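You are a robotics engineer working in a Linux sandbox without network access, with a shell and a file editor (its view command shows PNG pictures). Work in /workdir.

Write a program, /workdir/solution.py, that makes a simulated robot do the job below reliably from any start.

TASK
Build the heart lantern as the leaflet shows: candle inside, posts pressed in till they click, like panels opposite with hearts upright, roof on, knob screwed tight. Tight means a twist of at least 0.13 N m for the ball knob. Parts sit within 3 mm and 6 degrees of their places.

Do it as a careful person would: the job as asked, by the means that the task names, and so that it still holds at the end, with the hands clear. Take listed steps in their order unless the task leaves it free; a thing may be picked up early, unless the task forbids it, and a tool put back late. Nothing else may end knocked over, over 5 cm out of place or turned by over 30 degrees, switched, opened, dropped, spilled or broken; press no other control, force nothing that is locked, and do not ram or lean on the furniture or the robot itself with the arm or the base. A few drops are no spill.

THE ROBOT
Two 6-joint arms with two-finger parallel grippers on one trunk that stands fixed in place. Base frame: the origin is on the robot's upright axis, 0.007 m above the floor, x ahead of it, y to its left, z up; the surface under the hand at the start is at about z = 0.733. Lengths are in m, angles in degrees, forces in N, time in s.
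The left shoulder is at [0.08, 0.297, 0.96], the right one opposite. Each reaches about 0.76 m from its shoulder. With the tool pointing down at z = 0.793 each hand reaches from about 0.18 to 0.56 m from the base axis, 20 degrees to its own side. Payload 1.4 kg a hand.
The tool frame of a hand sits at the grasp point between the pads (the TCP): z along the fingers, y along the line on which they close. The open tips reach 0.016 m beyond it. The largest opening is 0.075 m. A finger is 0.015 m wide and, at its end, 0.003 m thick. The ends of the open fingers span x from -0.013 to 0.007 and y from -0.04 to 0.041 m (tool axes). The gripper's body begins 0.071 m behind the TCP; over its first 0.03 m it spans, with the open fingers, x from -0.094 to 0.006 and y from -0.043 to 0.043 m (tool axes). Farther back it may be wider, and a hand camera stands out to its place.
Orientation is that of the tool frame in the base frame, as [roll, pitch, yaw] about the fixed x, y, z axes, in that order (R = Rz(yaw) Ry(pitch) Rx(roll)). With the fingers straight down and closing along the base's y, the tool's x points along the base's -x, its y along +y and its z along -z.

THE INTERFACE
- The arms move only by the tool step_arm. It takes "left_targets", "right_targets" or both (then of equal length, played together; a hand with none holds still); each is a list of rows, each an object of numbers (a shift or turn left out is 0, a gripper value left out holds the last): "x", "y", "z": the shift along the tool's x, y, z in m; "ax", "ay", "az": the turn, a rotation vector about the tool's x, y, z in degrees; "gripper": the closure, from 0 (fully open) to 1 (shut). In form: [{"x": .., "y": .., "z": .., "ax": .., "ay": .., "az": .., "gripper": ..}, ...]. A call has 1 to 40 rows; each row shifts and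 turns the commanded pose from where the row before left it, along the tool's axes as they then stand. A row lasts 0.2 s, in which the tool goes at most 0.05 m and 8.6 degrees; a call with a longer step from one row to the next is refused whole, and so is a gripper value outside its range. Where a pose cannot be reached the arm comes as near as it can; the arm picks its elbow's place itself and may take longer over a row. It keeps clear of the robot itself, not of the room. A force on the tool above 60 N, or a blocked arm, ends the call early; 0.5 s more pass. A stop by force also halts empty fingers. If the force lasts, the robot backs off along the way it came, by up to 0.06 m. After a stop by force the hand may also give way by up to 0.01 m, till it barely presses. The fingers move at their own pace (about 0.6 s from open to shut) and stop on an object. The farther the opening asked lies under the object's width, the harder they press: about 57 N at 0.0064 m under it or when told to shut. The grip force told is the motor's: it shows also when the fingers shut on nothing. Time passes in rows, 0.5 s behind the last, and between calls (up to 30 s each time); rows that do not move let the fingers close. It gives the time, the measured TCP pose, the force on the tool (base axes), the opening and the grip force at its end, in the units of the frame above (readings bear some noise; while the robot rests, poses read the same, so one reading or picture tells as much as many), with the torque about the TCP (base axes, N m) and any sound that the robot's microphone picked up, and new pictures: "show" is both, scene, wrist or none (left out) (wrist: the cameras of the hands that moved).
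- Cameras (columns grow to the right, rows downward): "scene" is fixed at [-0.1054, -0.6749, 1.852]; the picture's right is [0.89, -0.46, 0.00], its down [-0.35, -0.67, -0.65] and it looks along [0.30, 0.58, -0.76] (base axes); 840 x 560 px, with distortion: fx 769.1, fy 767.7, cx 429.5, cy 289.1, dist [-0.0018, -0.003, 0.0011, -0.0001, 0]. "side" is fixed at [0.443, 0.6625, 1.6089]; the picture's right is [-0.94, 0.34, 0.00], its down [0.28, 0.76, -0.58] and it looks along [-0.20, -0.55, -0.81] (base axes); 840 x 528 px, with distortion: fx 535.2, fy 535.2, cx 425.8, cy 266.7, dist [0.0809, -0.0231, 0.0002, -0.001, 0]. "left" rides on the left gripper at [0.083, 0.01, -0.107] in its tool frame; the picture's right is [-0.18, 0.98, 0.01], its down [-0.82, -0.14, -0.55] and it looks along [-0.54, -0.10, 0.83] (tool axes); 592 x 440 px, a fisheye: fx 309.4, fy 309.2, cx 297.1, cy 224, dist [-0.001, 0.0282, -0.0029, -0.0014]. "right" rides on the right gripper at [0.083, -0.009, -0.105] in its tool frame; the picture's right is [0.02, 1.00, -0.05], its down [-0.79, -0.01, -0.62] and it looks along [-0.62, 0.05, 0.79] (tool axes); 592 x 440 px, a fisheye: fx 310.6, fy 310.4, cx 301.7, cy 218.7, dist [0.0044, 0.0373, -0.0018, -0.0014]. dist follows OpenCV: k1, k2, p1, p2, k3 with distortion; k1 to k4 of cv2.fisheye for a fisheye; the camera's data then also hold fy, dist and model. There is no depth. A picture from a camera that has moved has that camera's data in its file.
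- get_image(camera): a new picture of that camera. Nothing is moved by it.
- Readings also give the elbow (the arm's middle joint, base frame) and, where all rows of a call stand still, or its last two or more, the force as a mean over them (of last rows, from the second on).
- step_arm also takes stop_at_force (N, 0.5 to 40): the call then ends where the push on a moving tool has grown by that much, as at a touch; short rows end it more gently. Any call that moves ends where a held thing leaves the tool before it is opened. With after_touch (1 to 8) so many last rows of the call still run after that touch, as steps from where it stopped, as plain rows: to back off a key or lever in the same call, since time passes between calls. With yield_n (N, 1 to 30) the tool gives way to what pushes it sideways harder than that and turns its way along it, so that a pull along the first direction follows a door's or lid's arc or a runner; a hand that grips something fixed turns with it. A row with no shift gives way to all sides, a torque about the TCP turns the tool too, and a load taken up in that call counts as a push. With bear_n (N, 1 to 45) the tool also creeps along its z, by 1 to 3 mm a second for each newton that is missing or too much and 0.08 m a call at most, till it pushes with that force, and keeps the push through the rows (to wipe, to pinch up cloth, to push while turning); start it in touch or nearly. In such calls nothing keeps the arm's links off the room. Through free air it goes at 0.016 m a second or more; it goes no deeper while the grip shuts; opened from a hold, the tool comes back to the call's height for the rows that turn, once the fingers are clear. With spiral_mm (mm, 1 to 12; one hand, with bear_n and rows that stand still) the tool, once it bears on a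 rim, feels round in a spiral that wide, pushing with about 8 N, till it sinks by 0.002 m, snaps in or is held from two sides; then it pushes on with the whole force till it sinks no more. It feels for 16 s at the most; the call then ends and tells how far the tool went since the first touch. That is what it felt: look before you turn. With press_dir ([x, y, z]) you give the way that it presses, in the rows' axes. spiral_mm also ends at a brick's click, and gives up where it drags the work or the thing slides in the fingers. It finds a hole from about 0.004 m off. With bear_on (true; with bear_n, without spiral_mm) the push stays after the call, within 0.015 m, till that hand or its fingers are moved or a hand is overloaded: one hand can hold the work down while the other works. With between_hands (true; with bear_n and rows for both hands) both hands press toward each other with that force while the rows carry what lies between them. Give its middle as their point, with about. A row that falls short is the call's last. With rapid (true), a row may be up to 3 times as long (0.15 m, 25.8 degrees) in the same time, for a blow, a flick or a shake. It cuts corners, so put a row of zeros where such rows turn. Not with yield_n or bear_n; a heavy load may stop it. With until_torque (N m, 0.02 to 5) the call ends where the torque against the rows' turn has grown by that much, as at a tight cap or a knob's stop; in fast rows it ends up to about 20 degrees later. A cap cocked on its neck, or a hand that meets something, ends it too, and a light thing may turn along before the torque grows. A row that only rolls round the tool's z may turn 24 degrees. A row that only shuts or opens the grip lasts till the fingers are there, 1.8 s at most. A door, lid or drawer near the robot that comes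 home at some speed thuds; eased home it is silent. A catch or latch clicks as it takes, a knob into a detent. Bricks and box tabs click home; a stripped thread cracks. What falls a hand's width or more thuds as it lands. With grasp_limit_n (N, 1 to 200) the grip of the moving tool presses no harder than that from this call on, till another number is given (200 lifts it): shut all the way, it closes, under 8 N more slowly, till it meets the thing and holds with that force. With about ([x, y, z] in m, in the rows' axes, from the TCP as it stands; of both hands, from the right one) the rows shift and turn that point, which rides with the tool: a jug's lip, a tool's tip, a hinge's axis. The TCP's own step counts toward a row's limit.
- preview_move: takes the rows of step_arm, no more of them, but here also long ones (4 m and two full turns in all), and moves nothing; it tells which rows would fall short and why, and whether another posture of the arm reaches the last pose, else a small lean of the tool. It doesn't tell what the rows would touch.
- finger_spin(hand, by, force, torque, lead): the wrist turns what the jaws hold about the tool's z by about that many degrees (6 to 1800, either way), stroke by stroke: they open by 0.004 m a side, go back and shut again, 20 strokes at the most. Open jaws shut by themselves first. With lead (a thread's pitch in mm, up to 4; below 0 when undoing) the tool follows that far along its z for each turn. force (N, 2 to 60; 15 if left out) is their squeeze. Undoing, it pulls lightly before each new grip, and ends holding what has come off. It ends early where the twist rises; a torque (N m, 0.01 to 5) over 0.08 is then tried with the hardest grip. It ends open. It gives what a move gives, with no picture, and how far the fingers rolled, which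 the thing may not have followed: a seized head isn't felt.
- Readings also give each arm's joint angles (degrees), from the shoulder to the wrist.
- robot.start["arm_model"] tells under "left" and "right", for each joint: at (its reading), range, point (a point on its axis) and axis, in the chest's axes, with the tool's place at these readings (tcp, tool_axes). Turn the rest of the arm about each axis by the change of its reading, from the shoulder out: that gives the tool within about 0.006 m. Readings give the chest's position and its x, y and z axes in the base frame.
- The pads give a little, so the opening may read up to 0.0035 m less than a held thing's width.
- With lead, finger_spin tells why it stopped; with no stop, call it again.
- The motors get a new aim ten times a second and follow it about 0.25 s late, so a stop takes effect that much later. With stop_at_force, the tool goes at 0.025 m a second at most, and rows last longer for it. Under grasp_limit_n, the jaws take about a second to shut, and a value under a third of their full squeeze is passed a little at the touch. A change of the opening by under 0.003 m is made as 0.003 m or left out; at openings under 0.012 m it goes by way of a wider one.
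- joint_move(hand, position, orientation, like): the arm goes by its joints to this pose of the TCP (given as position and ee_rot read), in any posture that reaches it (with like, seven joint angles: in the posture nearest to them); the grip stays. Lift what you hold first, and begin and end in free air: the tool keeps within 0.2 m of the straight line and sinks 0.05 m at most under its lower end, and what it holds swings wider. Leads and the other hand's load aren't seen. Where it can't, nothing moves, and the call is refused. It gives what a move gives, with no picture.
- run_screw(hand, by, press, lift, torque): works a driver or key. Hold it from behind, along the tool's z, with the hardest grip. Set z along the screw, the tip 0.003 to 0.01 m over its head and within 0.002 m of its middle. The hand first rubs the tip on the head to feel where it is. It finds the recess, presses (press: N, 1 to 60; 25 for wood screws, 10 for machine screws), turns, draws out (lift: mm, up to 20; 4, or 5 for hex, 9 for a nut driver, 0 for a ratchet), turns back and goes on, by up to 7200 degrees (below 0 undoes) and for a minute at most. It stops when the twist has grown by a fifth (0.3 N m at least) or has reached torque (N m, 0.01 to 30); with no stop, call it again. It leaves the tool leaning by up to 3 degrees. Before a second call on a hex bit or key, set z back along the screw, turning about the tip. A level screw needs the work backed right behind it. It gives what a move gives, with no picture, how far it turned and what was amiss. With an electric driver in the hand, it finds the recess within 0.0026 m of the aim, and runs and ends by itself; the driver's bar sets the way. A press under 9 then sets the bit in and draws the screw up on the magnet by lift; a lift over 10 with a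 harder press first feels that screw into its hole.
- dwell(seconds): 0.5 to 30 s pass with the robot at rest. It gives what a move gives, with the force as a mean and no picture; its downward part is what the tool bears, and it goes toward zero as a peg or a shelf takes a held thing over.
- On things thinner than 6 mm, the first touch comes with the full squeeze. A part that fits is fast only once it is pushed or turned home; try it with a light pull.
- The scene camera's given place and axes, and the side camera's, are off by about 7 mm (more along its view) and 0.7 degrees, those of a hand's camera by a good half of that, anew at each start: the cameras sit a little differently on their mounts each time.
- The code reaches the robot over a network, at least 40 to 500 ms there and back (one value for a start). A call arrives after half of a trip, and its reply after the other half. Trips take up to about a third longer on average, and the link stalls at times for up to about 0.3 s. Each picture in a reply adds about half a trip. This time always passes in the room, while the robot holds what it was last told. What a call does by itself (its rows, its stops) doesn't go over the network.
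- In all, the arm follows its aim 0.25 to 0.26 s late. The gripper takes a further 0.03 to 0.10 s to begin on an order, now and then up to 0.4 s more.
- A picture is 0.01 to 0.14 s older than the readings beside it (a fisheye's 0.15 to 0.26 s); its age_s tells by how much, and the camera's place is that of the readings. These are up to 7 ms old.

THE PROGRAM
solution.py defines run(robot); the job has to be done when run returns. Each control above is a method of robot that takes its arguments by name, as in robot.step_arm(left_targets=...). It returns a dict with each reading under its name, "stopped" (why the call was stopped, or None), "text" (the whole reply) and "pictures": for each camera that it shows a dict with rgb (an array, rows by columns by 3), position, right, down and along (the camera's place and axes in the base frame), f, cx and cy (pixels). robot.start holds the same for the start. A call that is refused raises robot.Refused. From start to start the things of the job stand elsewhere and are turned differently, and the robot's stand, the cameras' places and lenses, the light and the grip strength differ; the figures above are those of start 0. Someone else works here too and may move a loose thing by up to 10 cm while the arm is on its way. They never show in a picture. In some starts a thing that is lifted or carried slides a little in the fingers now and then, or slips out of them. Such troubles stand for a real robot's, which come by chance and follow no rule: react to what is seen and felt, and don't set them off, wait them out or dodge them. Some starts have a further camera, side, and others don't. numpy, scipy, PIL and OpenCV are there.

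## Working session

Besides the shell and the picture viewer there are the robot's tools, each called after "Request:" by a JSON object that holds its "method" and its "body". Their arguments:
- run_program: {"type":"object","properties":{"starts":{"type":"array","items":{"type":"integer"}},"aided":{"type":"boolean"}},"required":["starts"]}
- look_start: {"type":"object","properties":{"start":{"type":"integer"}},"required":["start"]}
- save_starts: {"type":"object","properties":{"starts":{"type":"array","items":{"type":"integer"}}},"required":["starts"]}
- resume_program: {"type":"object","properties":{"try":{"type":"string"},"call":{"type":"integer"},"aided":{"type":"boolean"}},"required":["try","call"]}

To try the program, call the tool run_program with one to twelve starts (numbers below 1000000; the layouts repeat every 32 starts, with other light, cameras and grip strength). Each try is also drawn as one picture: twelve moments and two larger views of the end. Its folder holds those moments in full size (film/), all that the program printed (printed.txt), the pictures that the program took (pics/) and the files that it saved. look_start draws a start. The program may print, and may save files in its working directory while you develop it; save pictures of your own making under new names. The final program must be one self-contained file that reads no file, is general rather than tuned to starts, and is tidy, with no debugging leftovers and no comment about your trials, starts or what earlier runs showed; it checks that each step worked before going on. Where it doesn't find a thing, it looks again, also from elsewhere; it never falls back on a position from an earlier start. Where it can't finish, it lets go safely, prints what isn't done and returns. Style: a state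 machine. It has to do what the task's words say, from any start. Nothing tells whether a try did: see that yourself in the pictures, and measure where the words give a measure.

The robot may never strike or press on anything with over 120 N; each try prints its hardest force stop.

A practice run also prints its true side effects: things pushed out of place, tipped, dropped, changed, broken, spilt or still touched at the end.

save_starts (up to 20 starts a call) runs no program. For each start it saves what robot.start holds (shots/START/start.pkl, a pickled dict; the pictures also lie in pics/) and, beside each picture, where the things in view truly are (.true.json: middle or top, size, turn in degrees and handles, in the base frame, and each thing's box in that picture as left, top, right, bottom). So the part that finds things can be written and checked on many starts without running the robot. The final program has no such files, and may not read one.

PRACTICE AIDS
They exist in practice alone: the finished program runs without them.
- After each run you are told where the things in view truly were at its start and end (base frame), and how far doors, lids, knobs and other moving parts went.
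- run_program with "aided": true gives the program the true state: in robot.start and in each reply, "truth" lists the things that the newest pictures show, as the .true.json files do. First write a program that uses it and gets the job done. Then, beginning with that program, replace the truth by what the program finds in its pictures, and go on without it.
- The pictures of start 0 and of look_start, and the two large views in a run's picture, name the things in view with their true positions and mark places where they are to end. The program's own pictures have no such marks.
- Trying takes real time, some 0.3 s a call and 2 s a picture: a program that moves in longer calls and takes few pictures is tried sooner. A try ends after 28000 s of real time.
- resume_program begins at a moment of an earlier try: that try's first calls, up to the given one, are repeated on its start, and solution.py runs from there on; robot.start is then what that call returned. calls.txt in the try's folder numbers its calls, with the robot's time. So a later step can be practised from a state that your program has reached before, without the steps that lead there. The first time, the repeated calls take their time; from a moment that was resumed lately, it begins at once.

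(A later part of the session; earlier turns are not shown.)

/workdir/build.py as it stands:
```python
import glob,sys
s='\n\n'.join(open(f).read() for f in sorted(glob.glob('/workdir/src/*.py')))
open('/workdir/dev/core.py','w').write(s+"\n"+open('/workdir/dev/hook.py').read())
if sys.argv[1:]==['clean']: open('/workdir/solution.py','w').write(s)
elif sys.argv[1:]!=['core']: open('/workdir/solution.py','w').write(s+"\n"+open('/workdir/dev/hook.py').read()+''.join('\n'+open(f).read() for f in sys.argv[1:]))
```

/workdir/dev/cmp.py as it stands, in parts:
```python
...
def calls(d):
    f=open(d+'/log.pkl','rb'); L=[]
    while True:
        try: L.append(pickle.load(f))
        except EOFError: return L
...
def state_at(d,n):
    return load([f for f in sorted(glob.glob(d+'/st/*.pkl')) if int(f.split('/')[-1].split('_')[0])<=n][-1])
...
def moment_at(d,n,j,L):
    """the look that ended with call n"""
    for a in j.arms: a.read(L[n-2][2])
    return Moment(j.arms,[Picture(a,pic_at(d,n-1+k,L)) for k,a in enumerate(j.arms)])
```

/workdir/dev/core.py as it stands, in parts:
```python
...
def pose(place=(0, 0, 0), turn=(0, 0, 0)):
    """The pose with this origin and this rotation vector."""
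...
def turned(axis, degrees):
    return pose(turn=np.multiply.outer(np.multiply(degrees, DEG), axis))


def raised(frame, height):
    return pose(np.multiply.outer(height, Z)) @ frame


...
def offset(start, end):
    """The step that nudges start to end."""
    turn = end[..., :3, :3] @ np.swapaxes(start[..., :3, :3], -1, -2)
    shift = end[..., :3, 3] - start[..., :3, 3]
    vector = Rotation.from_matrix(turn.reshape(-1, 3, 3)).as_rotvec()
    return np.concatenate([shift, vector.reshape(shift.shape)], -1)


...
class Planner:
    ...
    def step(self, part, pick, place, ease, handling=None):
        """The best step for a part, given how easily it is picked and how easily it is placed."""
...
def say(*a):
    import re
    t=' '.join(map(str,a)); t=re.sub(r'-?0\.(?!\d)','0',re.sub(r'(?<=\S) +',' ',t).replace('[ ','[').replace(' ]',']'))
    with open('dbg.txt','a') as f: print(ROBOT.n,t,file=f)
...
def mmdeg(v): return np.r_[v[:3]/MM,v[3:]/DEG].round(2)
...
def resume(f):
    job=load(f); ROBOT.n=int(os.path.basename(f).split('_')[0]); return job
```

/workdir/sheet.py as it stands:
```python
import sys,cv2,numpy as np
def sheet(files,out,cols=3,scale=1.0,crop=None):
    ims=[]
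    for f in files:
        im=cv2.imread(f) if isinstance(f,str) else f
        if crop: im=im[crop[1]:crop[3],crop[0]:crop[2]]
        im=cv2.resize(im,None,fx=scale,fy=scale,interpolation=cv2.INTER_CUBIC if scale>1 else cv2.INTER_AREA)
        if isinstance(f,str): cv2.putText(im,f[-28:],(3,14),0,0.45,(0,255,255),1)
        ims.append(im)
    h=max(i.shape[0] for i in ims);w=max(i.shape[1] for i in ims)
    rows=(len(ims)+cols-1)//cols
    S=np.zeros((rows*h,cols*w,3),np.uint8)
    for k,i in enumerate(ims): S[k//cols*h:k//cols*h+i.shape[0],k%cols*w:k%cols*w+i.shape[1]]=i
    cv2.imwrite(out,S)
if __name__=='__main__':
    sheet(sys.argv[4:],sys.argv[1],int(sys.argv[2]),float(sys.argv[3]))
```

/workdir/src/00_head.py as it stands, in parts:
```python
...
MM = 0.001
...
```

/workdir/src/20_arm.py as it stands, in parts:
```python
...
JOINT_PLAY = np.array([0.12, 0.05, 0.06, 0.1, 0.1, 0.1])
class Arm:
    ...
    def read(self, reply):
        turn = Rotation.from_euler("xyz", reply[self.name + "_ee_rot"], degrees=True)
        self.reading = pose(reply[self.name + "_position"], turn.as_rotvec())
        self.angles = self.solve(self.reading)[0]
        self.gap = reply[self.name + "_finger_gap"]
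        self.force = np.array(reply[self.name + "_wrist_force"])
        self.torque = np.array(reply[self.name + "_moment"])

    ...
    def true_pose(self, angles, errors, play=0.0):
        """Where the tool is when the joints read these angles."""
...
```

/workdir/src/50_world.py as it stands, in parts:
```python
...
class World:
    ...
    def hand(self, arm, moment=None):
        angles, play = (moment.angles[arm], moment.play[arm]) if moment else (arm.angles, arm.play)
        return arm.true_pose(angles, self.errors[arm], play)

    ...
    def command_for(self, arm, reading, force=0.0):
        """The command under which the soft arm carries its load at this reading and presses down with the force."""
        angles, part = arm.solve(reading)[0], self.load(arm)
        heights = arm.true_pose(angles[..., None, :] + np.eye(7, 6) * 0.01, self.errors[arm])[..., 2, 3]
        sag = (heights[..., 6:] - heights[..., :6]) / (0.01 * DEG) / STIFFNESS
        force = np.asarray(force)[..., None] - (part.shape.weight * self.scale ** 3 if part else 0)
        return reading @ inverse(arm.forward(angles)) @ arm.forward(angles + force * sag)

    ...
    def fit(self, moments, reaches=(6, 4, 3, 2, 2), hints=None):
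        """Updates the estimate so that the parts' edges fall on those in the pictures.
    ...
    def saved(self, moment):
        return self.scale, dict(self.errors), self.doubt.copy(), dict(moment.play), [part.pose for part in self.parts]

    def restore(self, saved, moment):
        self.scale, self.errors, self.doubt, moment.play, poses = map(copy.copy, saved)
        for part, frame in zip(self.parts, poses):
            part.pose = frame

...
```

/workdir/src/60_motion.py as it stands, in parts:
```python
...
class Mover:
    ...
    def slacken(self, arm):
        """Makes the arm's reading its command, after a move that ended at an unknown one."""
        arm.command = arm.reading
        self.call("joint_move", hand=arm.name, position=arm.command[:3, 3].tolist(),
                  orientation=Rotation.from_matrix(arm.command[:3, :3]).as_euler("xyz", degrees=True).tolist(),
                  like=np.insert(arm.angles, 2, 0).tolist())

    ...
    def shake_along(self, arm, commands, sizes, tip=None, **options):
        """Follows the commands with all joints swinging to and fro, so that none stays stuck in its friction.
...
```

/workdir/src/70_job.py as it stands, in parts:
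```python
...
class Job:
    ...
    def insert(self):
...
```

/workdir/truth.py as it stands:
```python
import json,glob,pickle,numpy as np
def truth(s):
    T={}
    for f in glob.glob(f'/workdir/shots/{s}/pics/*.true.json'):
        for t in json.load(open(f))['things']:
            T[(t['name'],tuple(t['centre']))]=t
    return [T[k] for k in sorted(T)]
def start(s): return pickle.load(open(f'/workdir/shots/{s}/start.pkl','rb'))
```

Request:
{"method": "run_program", "body": {"starts": [0,1,3,4,5]}}

```text
start 0: the program ran to its end; ended at 1291 s after 596 calls; force stops 0; side effects: lantern roof is still touched; picture: runs/028_start0/film.png
truly, at the start (base frame, m): lantern base middle [0.402, 0.194, 0.758], turned 76.0 degrees; flameless candle middle [0.28, 0.068, 0.785], turned 42.0 degrees; lantern panel middle [0.319, 0.303, 0.811], turned 0.0 degrees; lantern panel middle [0.305, 0.376, 0.811], turned 0.0 degrees; lantern panel middle [0.305, 0.491, 0.811], turned 180.0 degrees; lantern panel middle [0.308, 0.412, 0.811], turned -1.0 degrees; lantern roof middle [0.366, -0.203, 0.779], turned -76.0 degrees; lantern post middle [0.508, -0.159, 0.82], turned -81.0 degrees; lantern post middle [0.505, -0.096, 0.82], turned 99.0 degrees; lantern post middle [0.502, -0.033, 0.82], turned -174.0 degrees; lantern post middle [0.498, 0.03, 0.82], turned -87.0 degrees; ball knob middle [0.181, 0.248, 0.756], turned 86.0 degrees; lantern project board middle [0.338, 0.171, 0.737], turned -78.0 degrees; panel rack middle [0.305, 0.405, 0.756], turned 90.0 degrees; lantern leaflet middle [0.667, 0.228, 0.865], turned -90.0 degrees; post rack middle [0.503, -0.064, 0.752], turned 93.0 degrees
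truly, at the end (base frame, m): lantern base middle [0.433, 0.157, 0.758], turned 46.0 degrees; flameless candle middle [0.433, 0.157, 0.81], turned -121.0 degrees; lantern panel middle [0.396, 0.119, 0.828], turned -44.0 degrees; lantern panel middle [0.395, 0.192, 0.828], turned 46.0 degrees; lantern panel middle [0.47, 0.12, 0.828], turned -134.0 degrees; lantern panel middle [0.469, 0.195, 0.828], turned -44.0 degrees; lantern roof middle [0.433, 0.155, 0.92], turned 46.0 degrees; lantern post middle [0.434, 0.082, 0.824], turned -44.0 degrees; lantern post middle [0.358, 0.155, 0.824], turned 135.0 degrees; lantern post middle [0.507, 0.158, 0.824], turned 136.0 degrees; lantern post middle [0.431, 0.231, 0.824], turned -43.0 degrees; ball knob middle [0.211, 0.24, 0.756], turned 86.0 degrees; lantern project board middle [0.367, 0.16, 0.737], turned -79.0 degrees; panel rack middle [0.337, 0.394, 0.756], turned 89.0 degrees; lantern leaflet middle [0.667, 0.228, 0.865], turned -90.0 degrees; post rack middle [0.528, -0.077, 0.752], turned 92.0 degrees
 in take
    mover.approach(arm, world.place(part) @ step.grasp, 1.2 * MM)
    ~~~~~~~~~~~~~~^^^^^^^^^^^^^^^^^^^^^^^^^^^^^^^^^^^^^^^^^^^^^^^
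  File "solution.py", line 1178, in approach
    if not self.follow(arm, nudged(arm.command, shares * way)):
           ~~~~~~~~~~~^^^^^^^^^^^^^^^^^^^^^^^^^^^^^^^^^^^^^^^^
  File "solution.py", line 1023, in follow
    raise Setback(f"the {arm.name} arm was stopped: {reply['stopped']}")
<run_path>.Setback: the left arm was stopped: stopped in row 6 (left hand): the arm was blocked (forearm on something outside); the commanded pose is now the measured one

start 1: the program ran to its end; ended at 241 s after 109 calls; force stops 0; side effects: lantern post is still touched; picture: runs/028_start1/film.png
truly, at the start (base frame, m): lantern base middle [0.379, 0.089, 0.762], turned -170.0 degrees; flameless candle middle [0.557, 0.174, 0.788], turned 4.0 degrees; lantern panel middle [0.366, 0.244, 0.813], turned -17.0 degrees; lantern panel middle [0.383, 0.297, 0.813], turned -17.0 degrees; lantern panel middle [0.399, 0.35, 0.813], turned -17.0 degrees; lantern panel middle [0.415, 0.403, 0.813], turned -17.0 degrees; lantern roof middle [0.359, -0.104, 0.783], turned -79.0 degrees; lantern post middle [0.613, -0.241, 0.822], turned -68.0 degrees; lantern post middle [0.59, -0.185, 0.822], turned -68.0 degrees; lantern post middle [0.567, -0.129, 0.822], turned -68.0 degrees; lantern post middle [0.544, -0.073, 0.822], turned -68.0 degrees; ball knob middle [0.608, 0.034, 0.76], turned 172.0 degrees; lantern project board middle [0.433, 0.076, 0.742], turned -76.0 degrees; panel rack middle [0.391, 0.324, 0.76], turned 73.0 degrees
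truly, at the end (base frame, m): lantern base middle [0.379, 0.09, 0.762], turned -170.0 degrees; flameless candle middle [0.379, 0.089, 0.812], turned 20.0 degrees; lantern panel middle [0.366, 0.244, 0.813], turned -17.0 degrees; lantern panel middle [0.383, 0.297, 0.813], turned -17.0 degrees; lantern panel middle [0.399, 0.35, 0.813], turned -17.0 degrees; lantern panel middle [0.415, 0.403, 0.813], turned -17.0 degrees; lantern roof middle [0.359, -0.104, 0.783], turned -79.0 degrees; lantern post middle [0.613, -0.241, 0.822], turned -68.0 degrees; lantern post middle [0.59, -0.185, 0.822], turned -68.0 degrees; lantern post middle [0.567, -0.129, 0.822], turned -68.0 degrees; lantern post middle [0.414, 0.146, 0.858], turned 9.0 degrees; ball knob middle [0.608, 0.034, 0.76], turned 172.0 degrees; lantern project board middle [0.433, 0.076, 0.742], turned -76.0 degrees; post rack middle [0.579, -0.157, 0.757], turned 112.0 degrees; panel rack middle [0.391, 0.324, 0.76], turned 73.0 degrees; lantern leaflet middle [0.758, 0.151, 0.864], turned -76.0 degrees
 drive(job,job.survey)
                    ~~~~~^^^^^^^^^^^^^^^^
  File "solution.py", line 1808, in drive
    state=state()
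  File "solution.py", line 1629, in line_up
    self.look_at_work()
    ~~~~~~~~~~~~~~~~~^^
  File "solution.py", line 1562, in look_at_work
    self.look(self.step.part, *[self.world.base] * (self.step.place.seat is not None))
    ~~~~~~~~~^^^^^^^^^^^^^^^^^^^^^^^^^^^^^^^^^^^^^^^^^^^^^^^^^^^^^^^^^^^^^^^^^^^^^^^^^
  File "solution.py", line 1559, in look
    raise Setback(f"the {missing[0].shape.name} is not where it was")
<run_path>.Setback: the base is not where it was

start 3: the program ran to its end; ended at 1624 s after 907 calls; force stops 0; side effects: none; picture: runs/028_start3/film.png
truly, at the start (base frame, m): lantern base middle [0.414, -0.138, 0.765], turned -128.0 degrees; flameless candle middle [0.542, -0.157, 0.791], turned 54.0 degrees; lantern panel middle [0.491, 0.189, 0.817], turned 173.0 degrees; lantern panel middle [0.478, 0.107, 0.817], turned -174.0 degrees; lantern panel middle [0.472, 0.024, 0.817], turned 173.0 degrees; lantern panel middle [0.478, 0.079, 0.817], turned 173.0 degrees; lantern roof middle [0.278, -0.47, 0.786], turned 110.0 degrees; lantern post middle [0.438, -0.462, 0.825], turned -107.0 degrees; lantern post middle [0.456, -0.405, 0.825], turned -11.0 degrees; lantern post middle [0.473, -0.347, 0.825], turned 162.0 degrees; lantern post middle [0.491, -0.289, 0.825], turned 67.0 degrees; ball knob middle [0.307, -0.05, 0.764], turned 29.0 degrees; post rack middle [0.464, -0.376, 0.76], turned 73.0 degrees; lantern project board middle [0.416, -0.137, 0.746], turned -101.0 degrees; panel rack middle [0.481, 0.106, 0.764], turned -97.0 degrees
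truly, at the end (base frame, m): lantern base middle [0.415, -0.139, 0.765], turned -129.0 degrees; flameless candle middle [0.415, -0.139, 0.815], turned 103.0 degrees; lantern panel middle [0.446, -0.1, 0.833], turned 141.0 degrees; lantern panel middle [0.376, -0.107, 0.833], turned -129.0 degrees; lantern panel middle [0.454, -0.171, 0.833], turned -129.0 degrees; lantern panel middle [0.382, -0.179, 0.833], turned 141.0 degrees; lantern roof middle [0.415, -0.139, 0.921], turned 140.0 degrees; lantern post middle [0.407, -0.069, 0.828], turned 51.0 degrees; lantern post middle [0.485, -0.132, 0.828], turned 141.0 degrees; lantern post middle [0.422, -0.21, 0.828], turned 51.0 degrees; lantern post middle [0.344, -0.147, 0.828], turned -39.0 degrees; ball knob middle [0.415, -0.139, 0.961], turned 98.0 degrees; post rack middle [0.463, -0.376, 0.76], turned 73.0 degrees; lantern project board middle [0.416, -0.138, 0.746], turned -101.0 degrees

start 4: the program ran to its end; ended at 461 s after 218 calls; force stops 0; side effects: the hand isn't clear of lantern post; picture: runs/028_start4/film.png
truly, at the start (base frame, m): lantern base middle [0.418, 0.052, 0.773], turned 162.0 degrees; flameless candle middle [0.413, 0.287, 0.798], turned -11.0 degrees; lantern panel middle [0.499, 0.237, 0.823], turned 156.0 degrees; lantern panel middle [0.542, 0.336, 0.823], turned -24.0 degrees; lantern panel middle [0.477, 0.188, 0.823], turned 156.0 degrees; lantern panel middle [0.521, 0.286, 0.823], turned -24.0 degrees; lantern roof middle [0.344, -0.26, 0.793], turned -12.0 degrees; lantern post middle [0.465, -0.331, 0.831], turned -104.0 degrees; lantern post middle [0.485, -0.275, 0.831], turned -110.0 degrees; lantern post middle [0.505, -0.22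, 0.831], turned -14.0 degrees; lantern post middle [0.525, -0.165, 0.831], turned 64.0 degrees; ball knob middle [0.305, -0.078, 0.771], turned 69.0 degrees; panel rack middle [0.51, 0.262, 0.771], turned 66.0 degrees; post rack middle [0.495, -0.248, 0.768], turned 70.0 degrees; pink t-shirt middle [0.333, -0.854, 0.777], its own corners (two of the hem, then the upper outer ends) [[0.274, -0.826, 0.751], [0.288, -0.917, 0.751], [0.314, -0.948, 0.75], [0.303, -0.766, 0.75]], the middle of its top edge [0.428, -0.891, 0.751], 20% lying open
truly, at the end (base frame, m): lantern base middle [0.361, 0.067, 0.773], turned -90.0 degrees; flameless candle middle [0.361, 0.067, 0.821], turned -139.0 degrees; lantern panel middle [0.5, 0.24, 0.823], turned 156.0 degrees; lantern panel middle [0.542, 0.336, 0.823], turned -24.0 degrees; lantern panel middle [0.477, 0.188, 0.823], turned 156.0 degrees; lantern panel middle [0.521, 0.286, 0.823], turned -24.0 degrees; lantern roof middle [0.344, -0.26, 0.793], turned -12.0 degrees; lantern post middle [0.451, -0.323, 0.831], turned -115.0 degrees; lantern post middle [0.476, -0.27, 0.831], turned -115.0 degrees; lantern post middle [0.313, 0.018, 0.834], turned -90.0 degrees; lantern post middle [0.41, 0.019, 0.834], turned 90.0 degrees; ball knob middle [0.305, -0.078, 0.771], turned 69.0 degrees; post rack middle [0.488, -0.243, 0.768], turned 65.0 degrees; lantern project board middle [0.44, 0.037, 0.754], turned -98.0 degrees; lantern leaflet middle [0.767, -0.074, 0.877], turned -107.0 degrees; panel rack middle [0.51, 0.262, 0.771], turned 66.0 degrees
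Traceback (most recent call last):
  File "solution.py", line 1794, in run
    try: _G['_run'](ROBOT)
         ~~~~~~~~~~^^^^^^^
  File "solution.py", line 1813, in _run
    job=Job(robot); drive(job,job.survey)
                    ~~~~~^^^^^^^^^^^^^^^^
  File "solution.py", line 1808, in drive
    state=state()
  File "solution.py", line 1605, in take
    self.look(part)
    ~~~~~~~~~^^^^^^
  File "solution.py", line 1559, in look
    raise Setback(f"the {missing[0].shape.name} is not where it was")
<run_path>.Setback: the post is not where it was

start 5: the program ran to its end; ended at 496 s after 224 calls; force stops 0; side effects: the hand isn't clear of lantern post; picture: runs/028_start5/film.png
truly, at the start (base frame, m): lantern base middle [0.405, 0.132, 0.771], turned -57.0 degrees; flameless candle middle [0.303, -0.03, 0.796], turned 133.0 degrees; lantern panel middle [0.385, 0.375, 0.821], turned 100.0 degrees; lantern panel middle [0.422, 0.383, 0.821], turned 99.0 degrees; lantern panel middle [0.263, 0.357, 0.821], turned 99.0 degrees; lantern panel middle [0.316, 0.366, 0.821], turned 99.0 degrees; lantern roof middle [0.355, -0.22, 0.791], turned -84.0 degrees; lantern post middle [0.518, -0.055, 0.829], turned -87.0 degrees; lantern post middle [0.527, -0.113, 0.829], turned -167.0 degrees; lantern post middle [0.536, -0.171, 0.829], turned -75.0 degrees; lantern post middle [0.545, -0.229, 0.829], turned 99.0 degrees; ball knob middle [0.2, 0.134, 0.769], turned -69.0 degrees; lantern project board middle [0.364, 0.103, 0.751], turned -79.0 degrees; panel rack middle [0.343, 0.37, 0.769], turned -171.0 degrees; post rack middle [0.532, -0.142, 0.766], turned -81.0 degrees; lantern leaflet middle [0.685, 0.218, 0.87], turned -92.0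 degrees
truly, at the end (base frame, m): lantern base middle [0.405, 0.132, 0.771], turned -57.0 degrees; flameless candle middle [0.404, 0.132, 0.819], turned 131.0 degrees; lantern panel middle [0.385, 0.375, 0.821], turned 100.0 degrees; lantern panel middle [0.422, 0.383, 0.821], turned 99.0 degrees; lantern panel middle [0.263, 0.357, 0.821], turned 99.0 degrees; lantern panel middle [0.316, 0.366, 0.821], turned 99.0 degrees; lantern roof middle [0.355, -0.22, 0.791], turned -84.0 degrees; lantern post middle [0.419, 0.199, 0.832], turned -55.0 degrees; lantern post middle [0.508, -0.104, 0.829], turned -162.0 degrees; lantern post middle [0.337, 0.146, 0.832], turned -57.0 degrees; lantern post middle [0.39, 0.064, 0.832], turned 123.0 degrees; ball knob middle [0.2, 0.134, 0.769], turned -69.0 degrees; post rack middle [0.517, -0.132, 0.766], turned -72.0 degrees; panel rack middle [0.343, 0.37, 0.769], turned -171.0 degrees; lantern project board middle [0.364, 0.103, 0.751], turned -79.0 degrees; lantern leaflet middle [0.685, 0.218, 0.87], turned -92.0 degrees
Traceback (most recent call last):
  File "solution.py", line 1794, in run
    try: _G['_run'](ROBOT)
         ~~~~~~~~~~^^^^^^^
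  File "solution.py", line 1813, in _run
    job=Job(robot); drive(job,job.survey)
                    ~~~~~^^^^^^^^^^^^^^^^
  File "solution.py", line 1808, in drive
    state=state()
  File "solution.py", line 1596, in reach
    self.look(step.part)
    ~~~~~~~~~^^^^^^^^^^^
  File "solution.py", line 1559, in look
    raise Setback(f"the {missing[0].shape.name} is not where it was")
<run_path>.Setback: the post is not where it was
```

```bash
cd /workdir && cat > dev/brief.py <<'EOF'
import sys,glob,re
for d in sorted(glob.glob(f'/workdir/runs/{sys.argv[1]}*'),key=lambda d:int(d.split('start')[-1])):
    out=[]; L=open(d+'/dbg.txt').read().split('\n'); tw=[l for l in L if ' twist ' in l]
    for l in L:
        w=l.split()
        if len(w)<2: continue
        if w[1]=='PLAN': out.append(f"|{w[0]}:{w[-7][:4]}{w[-6][0].upper()}{w[-2]}"+('relay' if w[-4]=='None' else '')+(f'({w[-1]})' if float(w[-1])<-.8 else ''))
        elif w[1]=='PECK': out.append('.')
        elif w[1]=='pressed': out.append(f"{w[2]}{'' if w[3]=='True' else 'N'} ")
        elif w[1]=='SITS':
            v=[abs(float(x)) for x in re.findall(r'-?[\d.]+',l.split('SITS')[1])]
            if max(v[:3])>2 or max(v[3:5])>2.5: out.append(' '+l.split(None,1)[1])
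        elif w[1]=='SURVEY' and len(l)>22: out.append(' '+l)
        elif w[1]=='SOUND' and 'snap' in l: pass
        elif w[1].isupper() and w[1] not in('STATE','SURVEY','PROSPECTS') or 'MISSING' in l: out.append(' <'+l[:int(sys.argv[2]) if sys.argv[2:] else 130]+'>')
        elif not w[0].isdigit() and ('Error' in w[0] or 'Setback' in w[0] or 'NoWay' in w[0]): out.append(' <<'+l[:150]+'>>')
    kn=[l.split('roof')[1] for l in L if 'knob on roof' in l]
    print(d.split('/')[-1],''.join(out),*( [f'x{len(tw)}',tw[-1].split('twist')[1],kn[0],kn[-1]] if tw else []))
EOF
python3 dev/brief.py 028
```

```text
028_start0 |89:candL15.|126:postL35.21N |167:palmL1536 |219:postL25.21N |263:postR25.21N |306:palmL1530 |358:postR30.18 |401:paneL15.|436:paneL15.|471:paneL25.|506:paneL45.|543:roofL35.|583:knobL20relay <595 STOP stopped in row 6 (left hand): the arm was blocked (forearm on something outside); the commanded pose is now the measured > <<<run_path>.Setback: the left arm was stopped: stopped in row 6 (left hand): the arm was blocked (forearm on something outside); the commanded pose is >>
028_start1  50 SURVEY 1.013 [('pink panel', np.float64(0.45))]|50:candL15.|87:postL45 <109   look post [0.5 0.5 0.69] [0 0 0 0 0 0] base [0.4 0.38 0.55] [0 0 0 0 0 0] MISSING> <<<run_path>.Setback: the base is not where it was>>
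028_start3 |50:candR20.|85:postR15.15 |126:postR15..12 |171:postR15.12 |211:postR15.12 |252:paneR45(-1.63).|288:paneR35.|324:paneL45.|362:paneR45.|398:roofR15.|433:knobR30. <470 STROKE 1 90 15.0 -0.4043756281307668> x28  25 20 45  [-0.21 0.36 7.66] base 52.5  [-0.31 0.32 0.96] base 51.7
028_start4 |85:candL20.|121:postR20.21 |163:postR15.21 |207:postR40 <218   look post [0.3 0.39 0.32] [-0.1 -12.7 -7.1 2.6 -5.3 -10.9] MISSING> <<<run_path>.Setback: the post is not where it was>>
028_start5 |50:candL15.|88:postL45.9 |134:postR30.9 |174:postR20..9 |219:postR40 <224   look post [0.09 0.35 0.51] [-11.3 11.4 0.7 -0.5 -0.5 -3.9] MISSING> <<<run_path>.Setback: the post is not where it was>>
```

```bash
cd /workdir && grep -E "PLAN|slip|gap|look post .*\] $" runs/028_start5/dbg.txt | grep -v base | sed -n '4,40p' | cut -c1-150; echo; grep -E "PLAN|slip|gap|look post .*\] $" runs/028_start4/dbg.txt | grep -v base | sed -n '6,40p' | cut -c1-150; echo; grep -E "look|PLAN" runs/028_start1/dbg.txt | head -14 | cut -c1-160
python3 - <<'EOF'
import cv2,numpy as np
im=cv2.imread('/workdir/runs/028_start1/dbg/109.jpg'); cv2.imwrite('/workdir/v/a.jpg',cv2.resize(im,None,fx=.75,fy=.75,interpolation=cv2.INTER_AREA))
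EOF
```

```text
88 PLAN post left seat 0 tilt 45 -0.25
93   look post [0.96 0] [-0.6 -0.1 0.3 0 -0.1 -0.7] 
100   look post [0.67 0.83 0.79] [1. -0.3 0.3 -0.2 -2.5 -1.5] 
100    slip [2. 0 -4. 1.4 -2.6 0.9]
106   look post [0.63 0.69 0.78] [0.6 0 0.1 -0.3 -1.8 -0.5] 
106    slip [0.2 0.3 -2.5 0.7 -2.1 0]
107    gap 0.0191 19.6 57.1
111   look post [0.78 0.47 0.62] [0.1 0.3 -0.6 0.1 0.5 0] 
134 PLAN post right seat 1 tilt 30 -0.06
139   look post [0.25 0.61 0.62] [-10.6 12.5 -4.8 1.4 -3.9 3.5] 
146   look post [0.61 0.53 0.56] [0.3 0.4 0.2 0 0.3 -0.8] 
146    slip [-1. 0.4 -1. 0.2 0.3 0.6]
147    gap 0.0187 19.6 56.5
151   look post [0.77 0.73 0.64] [-2.6 -0.2 -0.5 0.1 -0.5 -0.1] 
174 PLAN post right seat 2 tilt 20 -0.01
179   look post [0.46 0.96 0.82] [-4. 13.9 1.3 0 -0.3 8.1] 
186   look post [0.93 0] [0.3 -0.6 -0.6 0 0.2 0.1] 
186    slip [-1.5 -0.9 -0.1 -0.1 0.1 0]
187    gap 0.0188 19.6 57.0
191   look post [0.9 0] [-0.5 -0.6 0 0.2 -0.1 -0.1] 
219 PLAN post right seat 3 tilt 40 -0.17

121 PLAN post right seat 1 tilt 20 -0.01
126   look post [0.91 0] [0 0.2 0 -0.1 -0.1 0.7] 
132   look post [0.95 0] [0.2 0.1 -0.2 0.2 0.2 0.4] 
132    slip [-1. -0.1 0.2 -0.2 0.2 -0.3]
133    gap 0.0187 19.5 49.8
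137   look post [0.94 0] [0 0 0 0 0 0] 
163 PLAN post right seat 0 tilt 15 -0.0
168   look post [0.54 0.85 0.67] [-6.5 -1.4 3.6 -1.6 0.1 -9.2] 
176   look post [0.74 0.31 0.3] [-0.1 1. -1.2 0 0 -0.7] 
176    slip [-0.6 0.5 1.4 0.2 -0.2 0.9]
177    gap 0.0187 19.5 50.0
181   look post [0.93 0] [-4.5 1.2 3.2 -0.5 -2.1 0.3] 
207 PLAN post right seat 2 tilt 40 -0.17
212   look post [0.42 0.6 0.55] [0 -0.2 0.8 -3.4 -3.8 -7.8] 

50 PLAN candle left seat 0 tilt 15 -0.0
55   look candle [0.88 0] [-0.4 0.3 0.4 0 -0.1 0] 
62   look candle [0.78 0.84 0.66] [-1.5 0.4 0.9 -0.3 0 -0.5] 
67   look candle [0.89 0] [-0.4 0 1.9 0.1 -0.8 0] 
72   look candle [0.89 0] [-0.3 0 0.6 0 0 0] base [0.89 0] [-0.2 -0.3 0 0 0 0.1] 
77   look candle [0.88 0] [-0.1 0 0.2 0 0 0] base [0.88 0] [0 0.1 0 0 0 0] 
85   look candle [0.76 0.76 0.81] [-0.3 0.8 0 1. 0.3 0] base [0.86 0] [-0.1 0 0 0 0 0] 
87 PLAN post left seat 0 tilt 45 -0.25
92   look post [0.83 0.81 0.76] [0 0.2 0.1 0.2 -0.1 0] 
99   look post [0.82 0.81 0.81] [0 0 0.1 0.1 0.2 1.] 
104   look post [0.84 0.82 0.72] [-0.3 1.7 -0.4 -0.5 0.4 0.6] 
109   look post [0.5 0.5 0.69] [0 0 0 0 0 0] base [0.4 0.38 0.55] [0 0 0 0 0 0] MISSING
    self.look_at_work()
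  File "solution.py", line 1562, in look_at_work
```

View /workdir/v/a.jpg

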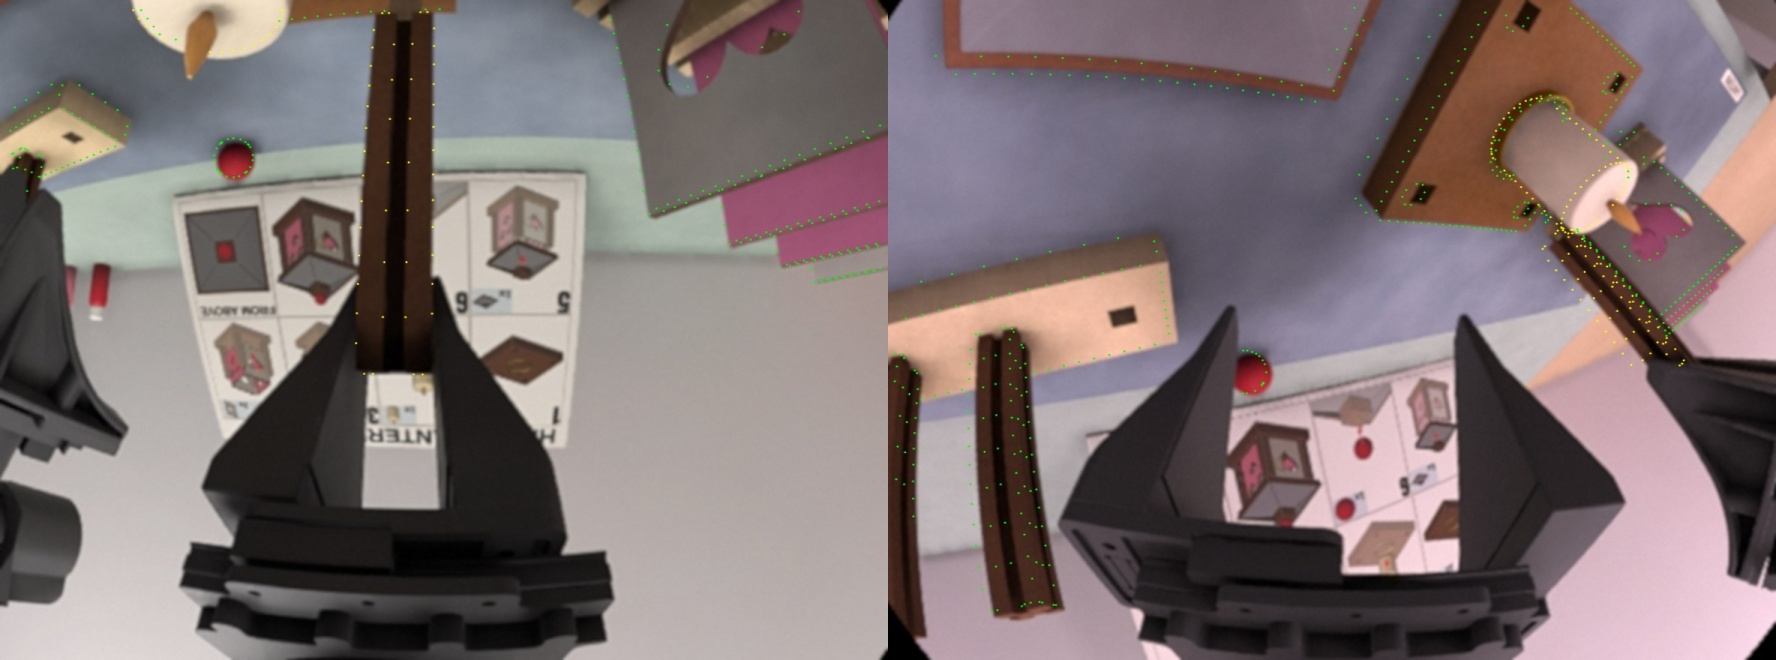

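```bash
cd /workdir && export OMP_NUM_THREADS=1 OPENBLAS_NUM_THREADS=1 && cat > dev/show.py <<'EOF'
import sys,cv2,numpy as np
d=sys.argv[1]; ims=[]
for a in sys.argv[2:]:
    im=cv2.imread(f'/workdir/runs/{d}/dbg/{int(a[:-1]):03d}.jpg'); im=im[:,:1184] if a[-1]=='l' else im[:,-1184:]
    im=cv2.resize(im[:620,130:1060],None,fx=.7,fy=.7,interpolation=cv2.INTER_AREA); cv2.putText(im,a,(5,425),0,.6,(0,0,255),2); ims.append(im)
if len(ims)%2: ims.append(ims[0]*0)
cv2.imwrite('/workdir/v/b.jpg',np.vstack([np.hstack(ims[i:i+2]) for i in range(0,len(ims),2)]))
EOF
python3 dev/show.py 028_start5 100l 106l 111l 139r; cat > /tmp/a.py <<'EOF'
import sys; sys.path.insert(0,'/workdir/dev')
from cmp import *
L=calls('runs/'+sys.argv[1]); h=sys.argv[2]
for i in eval(sys.argv[3]):
    n,k,r=L[i]
    if n!='get_image': print(i,n,len(k.get(h+'_targets',[])),r[h+'_position'],r[h+'_ee_rot'],r[h+'_wrist_force'],r[h+'_finger_gap'],r[h+'_joint angles'])
EOF
cp /tmp/a.py dev/rd.py; python3 dev/rd.py 028_start5 left "range(93,112)"; python3 dev/rd.py 028_start4 right "range(129,137)"
```

```text
94 step_arm 1 [0.5174, -0.0576, 0.9289] [-176.0, 44.4, -173.7] [2.0, -1.5, 1.1] 0.0373 [43.7, 49.1, 0.0, 53.4, 42.4, 119.3, 38.9]
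95 step_arm 6 [0.5168, -0.0585, 0.8861] [-175.7, 44.6, -173.5] [1.1, -0.1, 1.6] 0.0373 [43.8, 49.7, 0.0, 62.1, 32.8, 119.4, 38.9]
96 step_arm 15 [0.5157, -0.0583, 0.8786] [-176.4, 44.3, -174.3] [-4.7, 5.7, -1.4] 0.0373 [43.9, 50.2, 0.0, 62.8, 32.1, 119.4, 38.7]
97 step_arm 15 [0.5174, -0.0575, 0.8807] [-176.0, 44.3, -173.9] [1.1, -1.7, 0.2] 0.0373 [43.7, 50.0, 0.0, 62.6, 32.1, 119.2, 38.7]
98 dwell 0 [0.5172, -0.0576, 0.8807] [-176.0, 44.3, -173.9] [1.4, -1.6, 0.2] 0.0373 [43.7, 50.0, 0.0, 62.6, 32.1, 119.2, 38.7]
101 step_arm 1 [0.5124, -0.0568, 0.8766] [-175.9, 46.4, -175.0] [3.4, -2.9, 0.0] 0.0373 [44.3, 47.5, 0.0, 69.1, 26.0, 120.0, 37.1]
102 step_arm 15 [0.5127, -0.0579, 0.8793] [-175.6, 46.9, -175.2] [1.4, -0.8, -0.1] 0.0373 [44.4, 47.1, 0.0, 69.7, 25.1, 120.1, 36.7]
103 step_arm 15 [0.5123, -0.0572, 0.8801] [-175.5, 46.7, -175.1] [-1.5, 2.1, -0.4] 0.0373 [44.3, 46.9, 0.0, 69.6, 25.5, 119.9, 36.8]
104 dwell 0 [0.5123, -0.0572, 0.8804] [-175.5, 46.7, -175.1] [0.3, -0.5, 0.0] 0.0373 [44.3, 46.9, 0.0, 69.7, 25.5, 119.9, 36.8]
107 step_arm 3 [0.5122, -0.0573, 0.88] [-175.3, 46.9, -174.9] [1.6, -1.9, 0.7] 0.0191 [44.3, 46.8, 0.0, 70.1, 25.0, 120.0, 36.8]
108 step_arm 8 [0.5066, -0.0527, 0.8921] [-178.0, 45.2, -176.8] [-1.0, 1.3, -4.5] 0.019 [44.4, 46.4, 0.0, 66.8, 31.2, 119.9, 36.9]
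109 dwell 0 [0.5067, -0.0525, 0.8921] [-178.0, 45.2, -176.8] [-0.2, 0.1, -2.6] 0.019 [44.3, 46.4, 0.0, 66.9, 31.2, 119.9, 36.9]
129 step_arm 15 [0.5253, -0.1668, 0.8786] [179.8, 17.7, 151.4] [-4.0, -1.6, -1.7] 0.0382 [16.7, 45.9, 0.0, 62.7, 58.6, 102.3, 43.8]
130 dwell 0 [0.5255, -0.1677, 0.8787] [179.8, 17.7, 151.3] [-0.5, 0.2, 0.5] 0.0382 [16.6, 45.9, 0.0, 62.7, 58.6, 102.3, 43.8]
133 step_arm 3 [0.5255, -0.1677, 0.8787] [179.7, 17.7, 151.3] [0.2, 0.1, -0.2] 0.0187 [16.5, 45.9, 0.0, 62.7, 58.6, 102.3, 43.8]
134 step_arm 8 [0.5265, -0.168, 0.9025] [180.0, 17.5, 151.3] [-2.4, -1.7, -3.4] 0.0187 [16.5, 46.2, 0.0, 56.7, 64.6, 102.3, 43.8]
135 dwell 0 [0.5265, -0.168, 0.9024] [180.0, 17.5, 151.3] [-0.9, 0.2, -1.4] 0.0187 [16.5, 46.2, 0.0, 56.7, 64.5, 102.3, 43.8]
```

View /workdir/v/b.jpg

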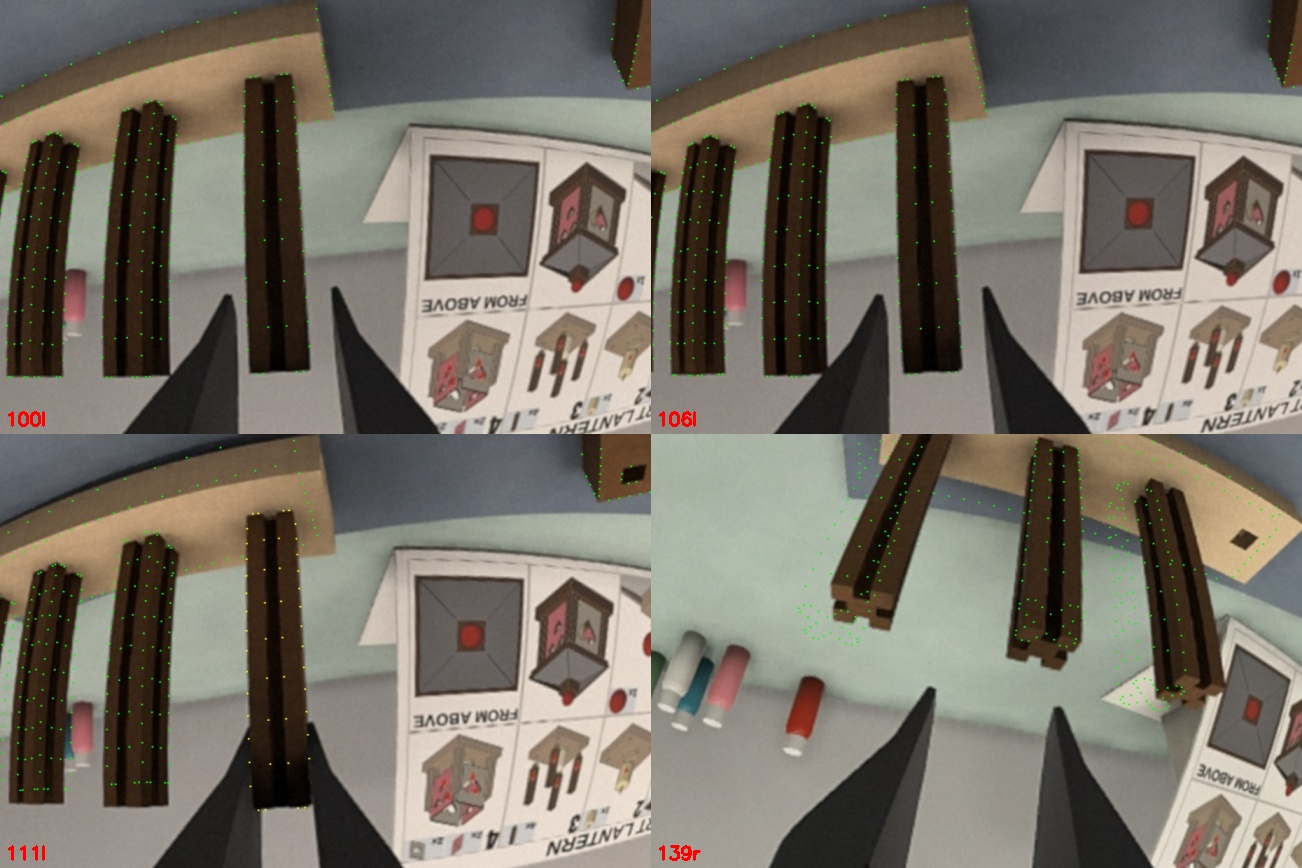

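```bash
cd /workdir && export OMP_NUM_THREADS=1 OPENBLAS_NUM_THREADS=1 && python3 dev/rd.py 028_start1 right "[70,107]"; python3 dev/rd.py 028_start1 left "[107]"; python3 dev/rd.py 028_start0 left "[590,594,595]"; python3 - <<'EOF'
import sys; sys.path.insert(0,'/workdir/dev')
from cmp import *
d='runs/028_start1'; L=calls(d); j=state_at(d,105); w=j.world; m=moment_at(d,109,j,L); a=j.arms[1]; print(a.rest)
E=np.random.multivariate_normal(w.errors[a],w.doubt[w.columns[a],w.columns[a]],100); print(mmdeg(offset(w.hand(a,m),a.true_pose(a.angles,E)).std(0)))
core.JOINT_PLAY[:]=1.5,3,6,3,2,2
S=w.saved(m); res=[]
for k in range(12):
    w.restore(S,m); m.play[a]=np.random.randn(6)*.5
    ag=w.fit([m],(12,10,8,6,4,3,2,2)); res.append((sum(ag.values()),m.play[a],w.hand(a,m)))
w.restore(S,m)
s,p,T=max(res,key=lambda r:r[0]); R=turned(Z,-m.angles[a][0]); print(round(s,1),p,mmdeg(offset(R@w.hand(a,m),R@T)).round(1),mmdeg(offset(R@a.reading,R@T)).round(1))
EOF
```

```text
70 dwell 0 [0.4383, -0.0748, 0.875] [-175.3, 43.7, -105.3] [0.0, -0.3, 0.8] 0.0752 [23.5, 20.3, 0.0, 112.3, 12.9, 61.0, -40.1]
107 dwell 0 [0.4595, -0.0407, 0.8546] [149.9, 10.9, -159.7] [-1.4, -1.0, -0.4] 0.0752 [22.8, 49.1, 0.0, 67.6, 51.0, 60.4, 2.8]
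107 dwell 0 [0.4103, 0.1403, 0.9221] [-176.9, 47.6, -169.4] [0.9, -0.7, 0.1] 0.0192 [33.1, 1.8, 0.0, 125.5, 12.4, 118.1, 31.9]
590 step_arm 15 [0.1924, 0.2442, 0.8029] [-179.0, -14.6, 174.4] [1.9, 2.3, 2.0] 0.0496 [15.8, 13.2, 0.0, 140.2, 40.8, 86.5, 9.9]
594 step_arm 15 [0.1873, 0.2444, 0.805] [-179.5, -15.9, 174.1] [0.7, 2.2, 2.7] 0.0496 [16.4, 13.3, 0.0, 140.3, 41.9, 86.7, 10.2]
595 step_arm 6 [0.2479, 0.2271, 0.7682] [-177.1, -1.3, 173.7] [-2.6, 1.2, 0.6] 0.0496 [16.5, 17.6, 0.0, 140.3, 22.9, 87.0, 10.2]
[-26.8    5.09 102.64  71.76  90.66 -26.52]
[1.45 1.07 0.99 0.08 0.11 0.18]
11.0 [-0.38  1.23 -1.69  1.04 -0.01 -0.34] [ 2.5 -3.5 -2.7 -0.1  0.4 -0.1] [10.6  0.2 -1.  -2.8 -8.   2.4]
```

```bash
cd /workdir && cat > dev/x4.py <<'EOF'
def _run(robot):
    five=abs(robot.start['left_position'][1]+.057)<.005
    job=resume('/workdir/runs/028_start5/st/111_line_up.pkl' if five else '/workdir/runs/028_start4/st/137_line_up.pkl'); mover,world,step=job.mover,job.world,job.step; arm=step.arm
    for a in job.arms: a.read(robot.start)
    mover.slacken(arm); T=arm.reading
    def tr():
        r=ROBOT.get_image(camera=arm.name); say('TRUE',[(t['centre'],t['yaw'],t['tilt']) for t in r['truth'] if 'post rack' in t['name']],mmdeg(offset(T,arm.reading)).round(1),arm.force)
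    tr()
    for h in range(0,40,10):
        mover.shake_along(arm,world.command_for(arm,raised(T,np.linspace(h,h+10,7)*MM)),1.0,step.part.pose[:3,3]); tr()
EOF
python3 build.py dev/x4.py; python3 dev/show.py 028_start4 132r 137r
```

```text
(no output)
```

Request:
{"method": "resume_program", "body": {"try": "028_start5", "call": 107, "aided": true}}

```text
start 5: the program ran to its end; ended at 263 s after 10 calls; force stops 0; side effects: lantern post is still touched; picture: runs/029_start5/film.png
truly, at the start (base frame, m): lantern base middle [0.405, 0.132, 0.771], turned -57.0 degrees; flameless candle middle [0.303, -0.03, 0.796], turned 133.0 degrees; lantern panel middle [0.385, 0.375, 0.821], turned 100.0 degrees; lantern panel middle [0.422, 0.383, 0.821], turned 99.0 degrees; lantern panel middle [0.263, 0.357, 0.821], turned 99.0 degrees; lantern panel middle [0.316, 0.366, 0.821], turned 99.0 degrees; lantern roof middle [0.355, -0.22, 0.791], turned -84.0 degrees; lantern post middle [0.518, -0.055, 0.829], turned -87.0 degrees; lantern post middle [0.527, -0.113, 0.829], turned -167.0 degrees; lantern post middle [0.536, -0.171, 0.829], turned -75.0 degrees; lantern post middle [0.545, -0.229, 0.829], turned 99.0 degrees; ball knob middle [0.2, 0.134, 0.769], turned -69.0 degrees; lantern project board middle [0.364, 0.103, 0.751], turned -79.0 degrees; panel rack middle [0.343, 0.37, 0.769], turned -171.0 degrees; post rack middle [0.532, -0.142, 0.766], turned -81.0 degrees; lantern leaflet middle [0.685, 0.218, 0.87], turned -92.0 degrees
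truly, at the end (base frame, m): lantern base middle [0.405, 0.132, 0.771], turned -57.0 degrees; flameless candle middle [0.404, 0.132, 0.819], turned 131.0 degrees; lantern panel middle [0.385, 0.375, 0.821], turned 100.0 degrees; lantern panel middle [0.422, 0.383, 0.821], turned 99.0 degrees; lantern panel middle [0.263, 0.357, 0.821], turned 99.0 degrees; lantern panel middle [0.316, 0.366, 0.821], turned 99.0 degrees; lantern roof middle [0.355, -0.22, 0.791], turned -84.0 degrees; lantern post middle [0.516, -0.056, 0.867], turned -88.0 degrees; lantern post middle [0.52, -0.108, 0.829], turned -170.0 degrees; lantern post middle [0.527, -0.167, 0.829], turned -80.0 degrees; lantern post middle [0.535, -0.225, 0.829], turned 97.0 degrees; ball knob middle [0.2, 0.134, 0.769], turned -69.0 degrees; post rack middle [0.524, -0.138, 0.766], turned -83.0 degrees; lantern project board middle [0.364, 0.103, 0.751], turned -79.0 degrees; lantern leaflet middle [0.685, 0.218, 0.87], turned -92.0 degrees
```

```bash
cd /workdir && cat runs/029*/dbg.txt
```

```text
113 TRUE [([0.531, -0.142, 0.766], -81.0, 0)] [0 0 0 0 0 0] [-1.2 0.2 -1.]
115 TRUE [([0.529, -0.142, 0.766], -81.0, 0)] [-1.8 -0.2 2.8 -0.3 0.5 0.4] [4.1 -3.8 -0.2]
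117 TRUE [([0.524, -0.137, 0.772], -83.0, 3)] [-3.2 2.7 12.5 0.8 1.3 0.2] [-0.2 1.9 -2.3]
119 TRUE [([0.524, -0.138, 0.766], -83.0, 0)] [-0.8 -0.1 27.8 0 0.3 0] [-4.4 5.7 -1.2]
121 TRUE [([0.524, -0.138, 0.766], -83.0, 0)] [-0.8 -0.3 38.5 0.2 0.1 -0.2] [1.9 -1.7 -0.4]
```

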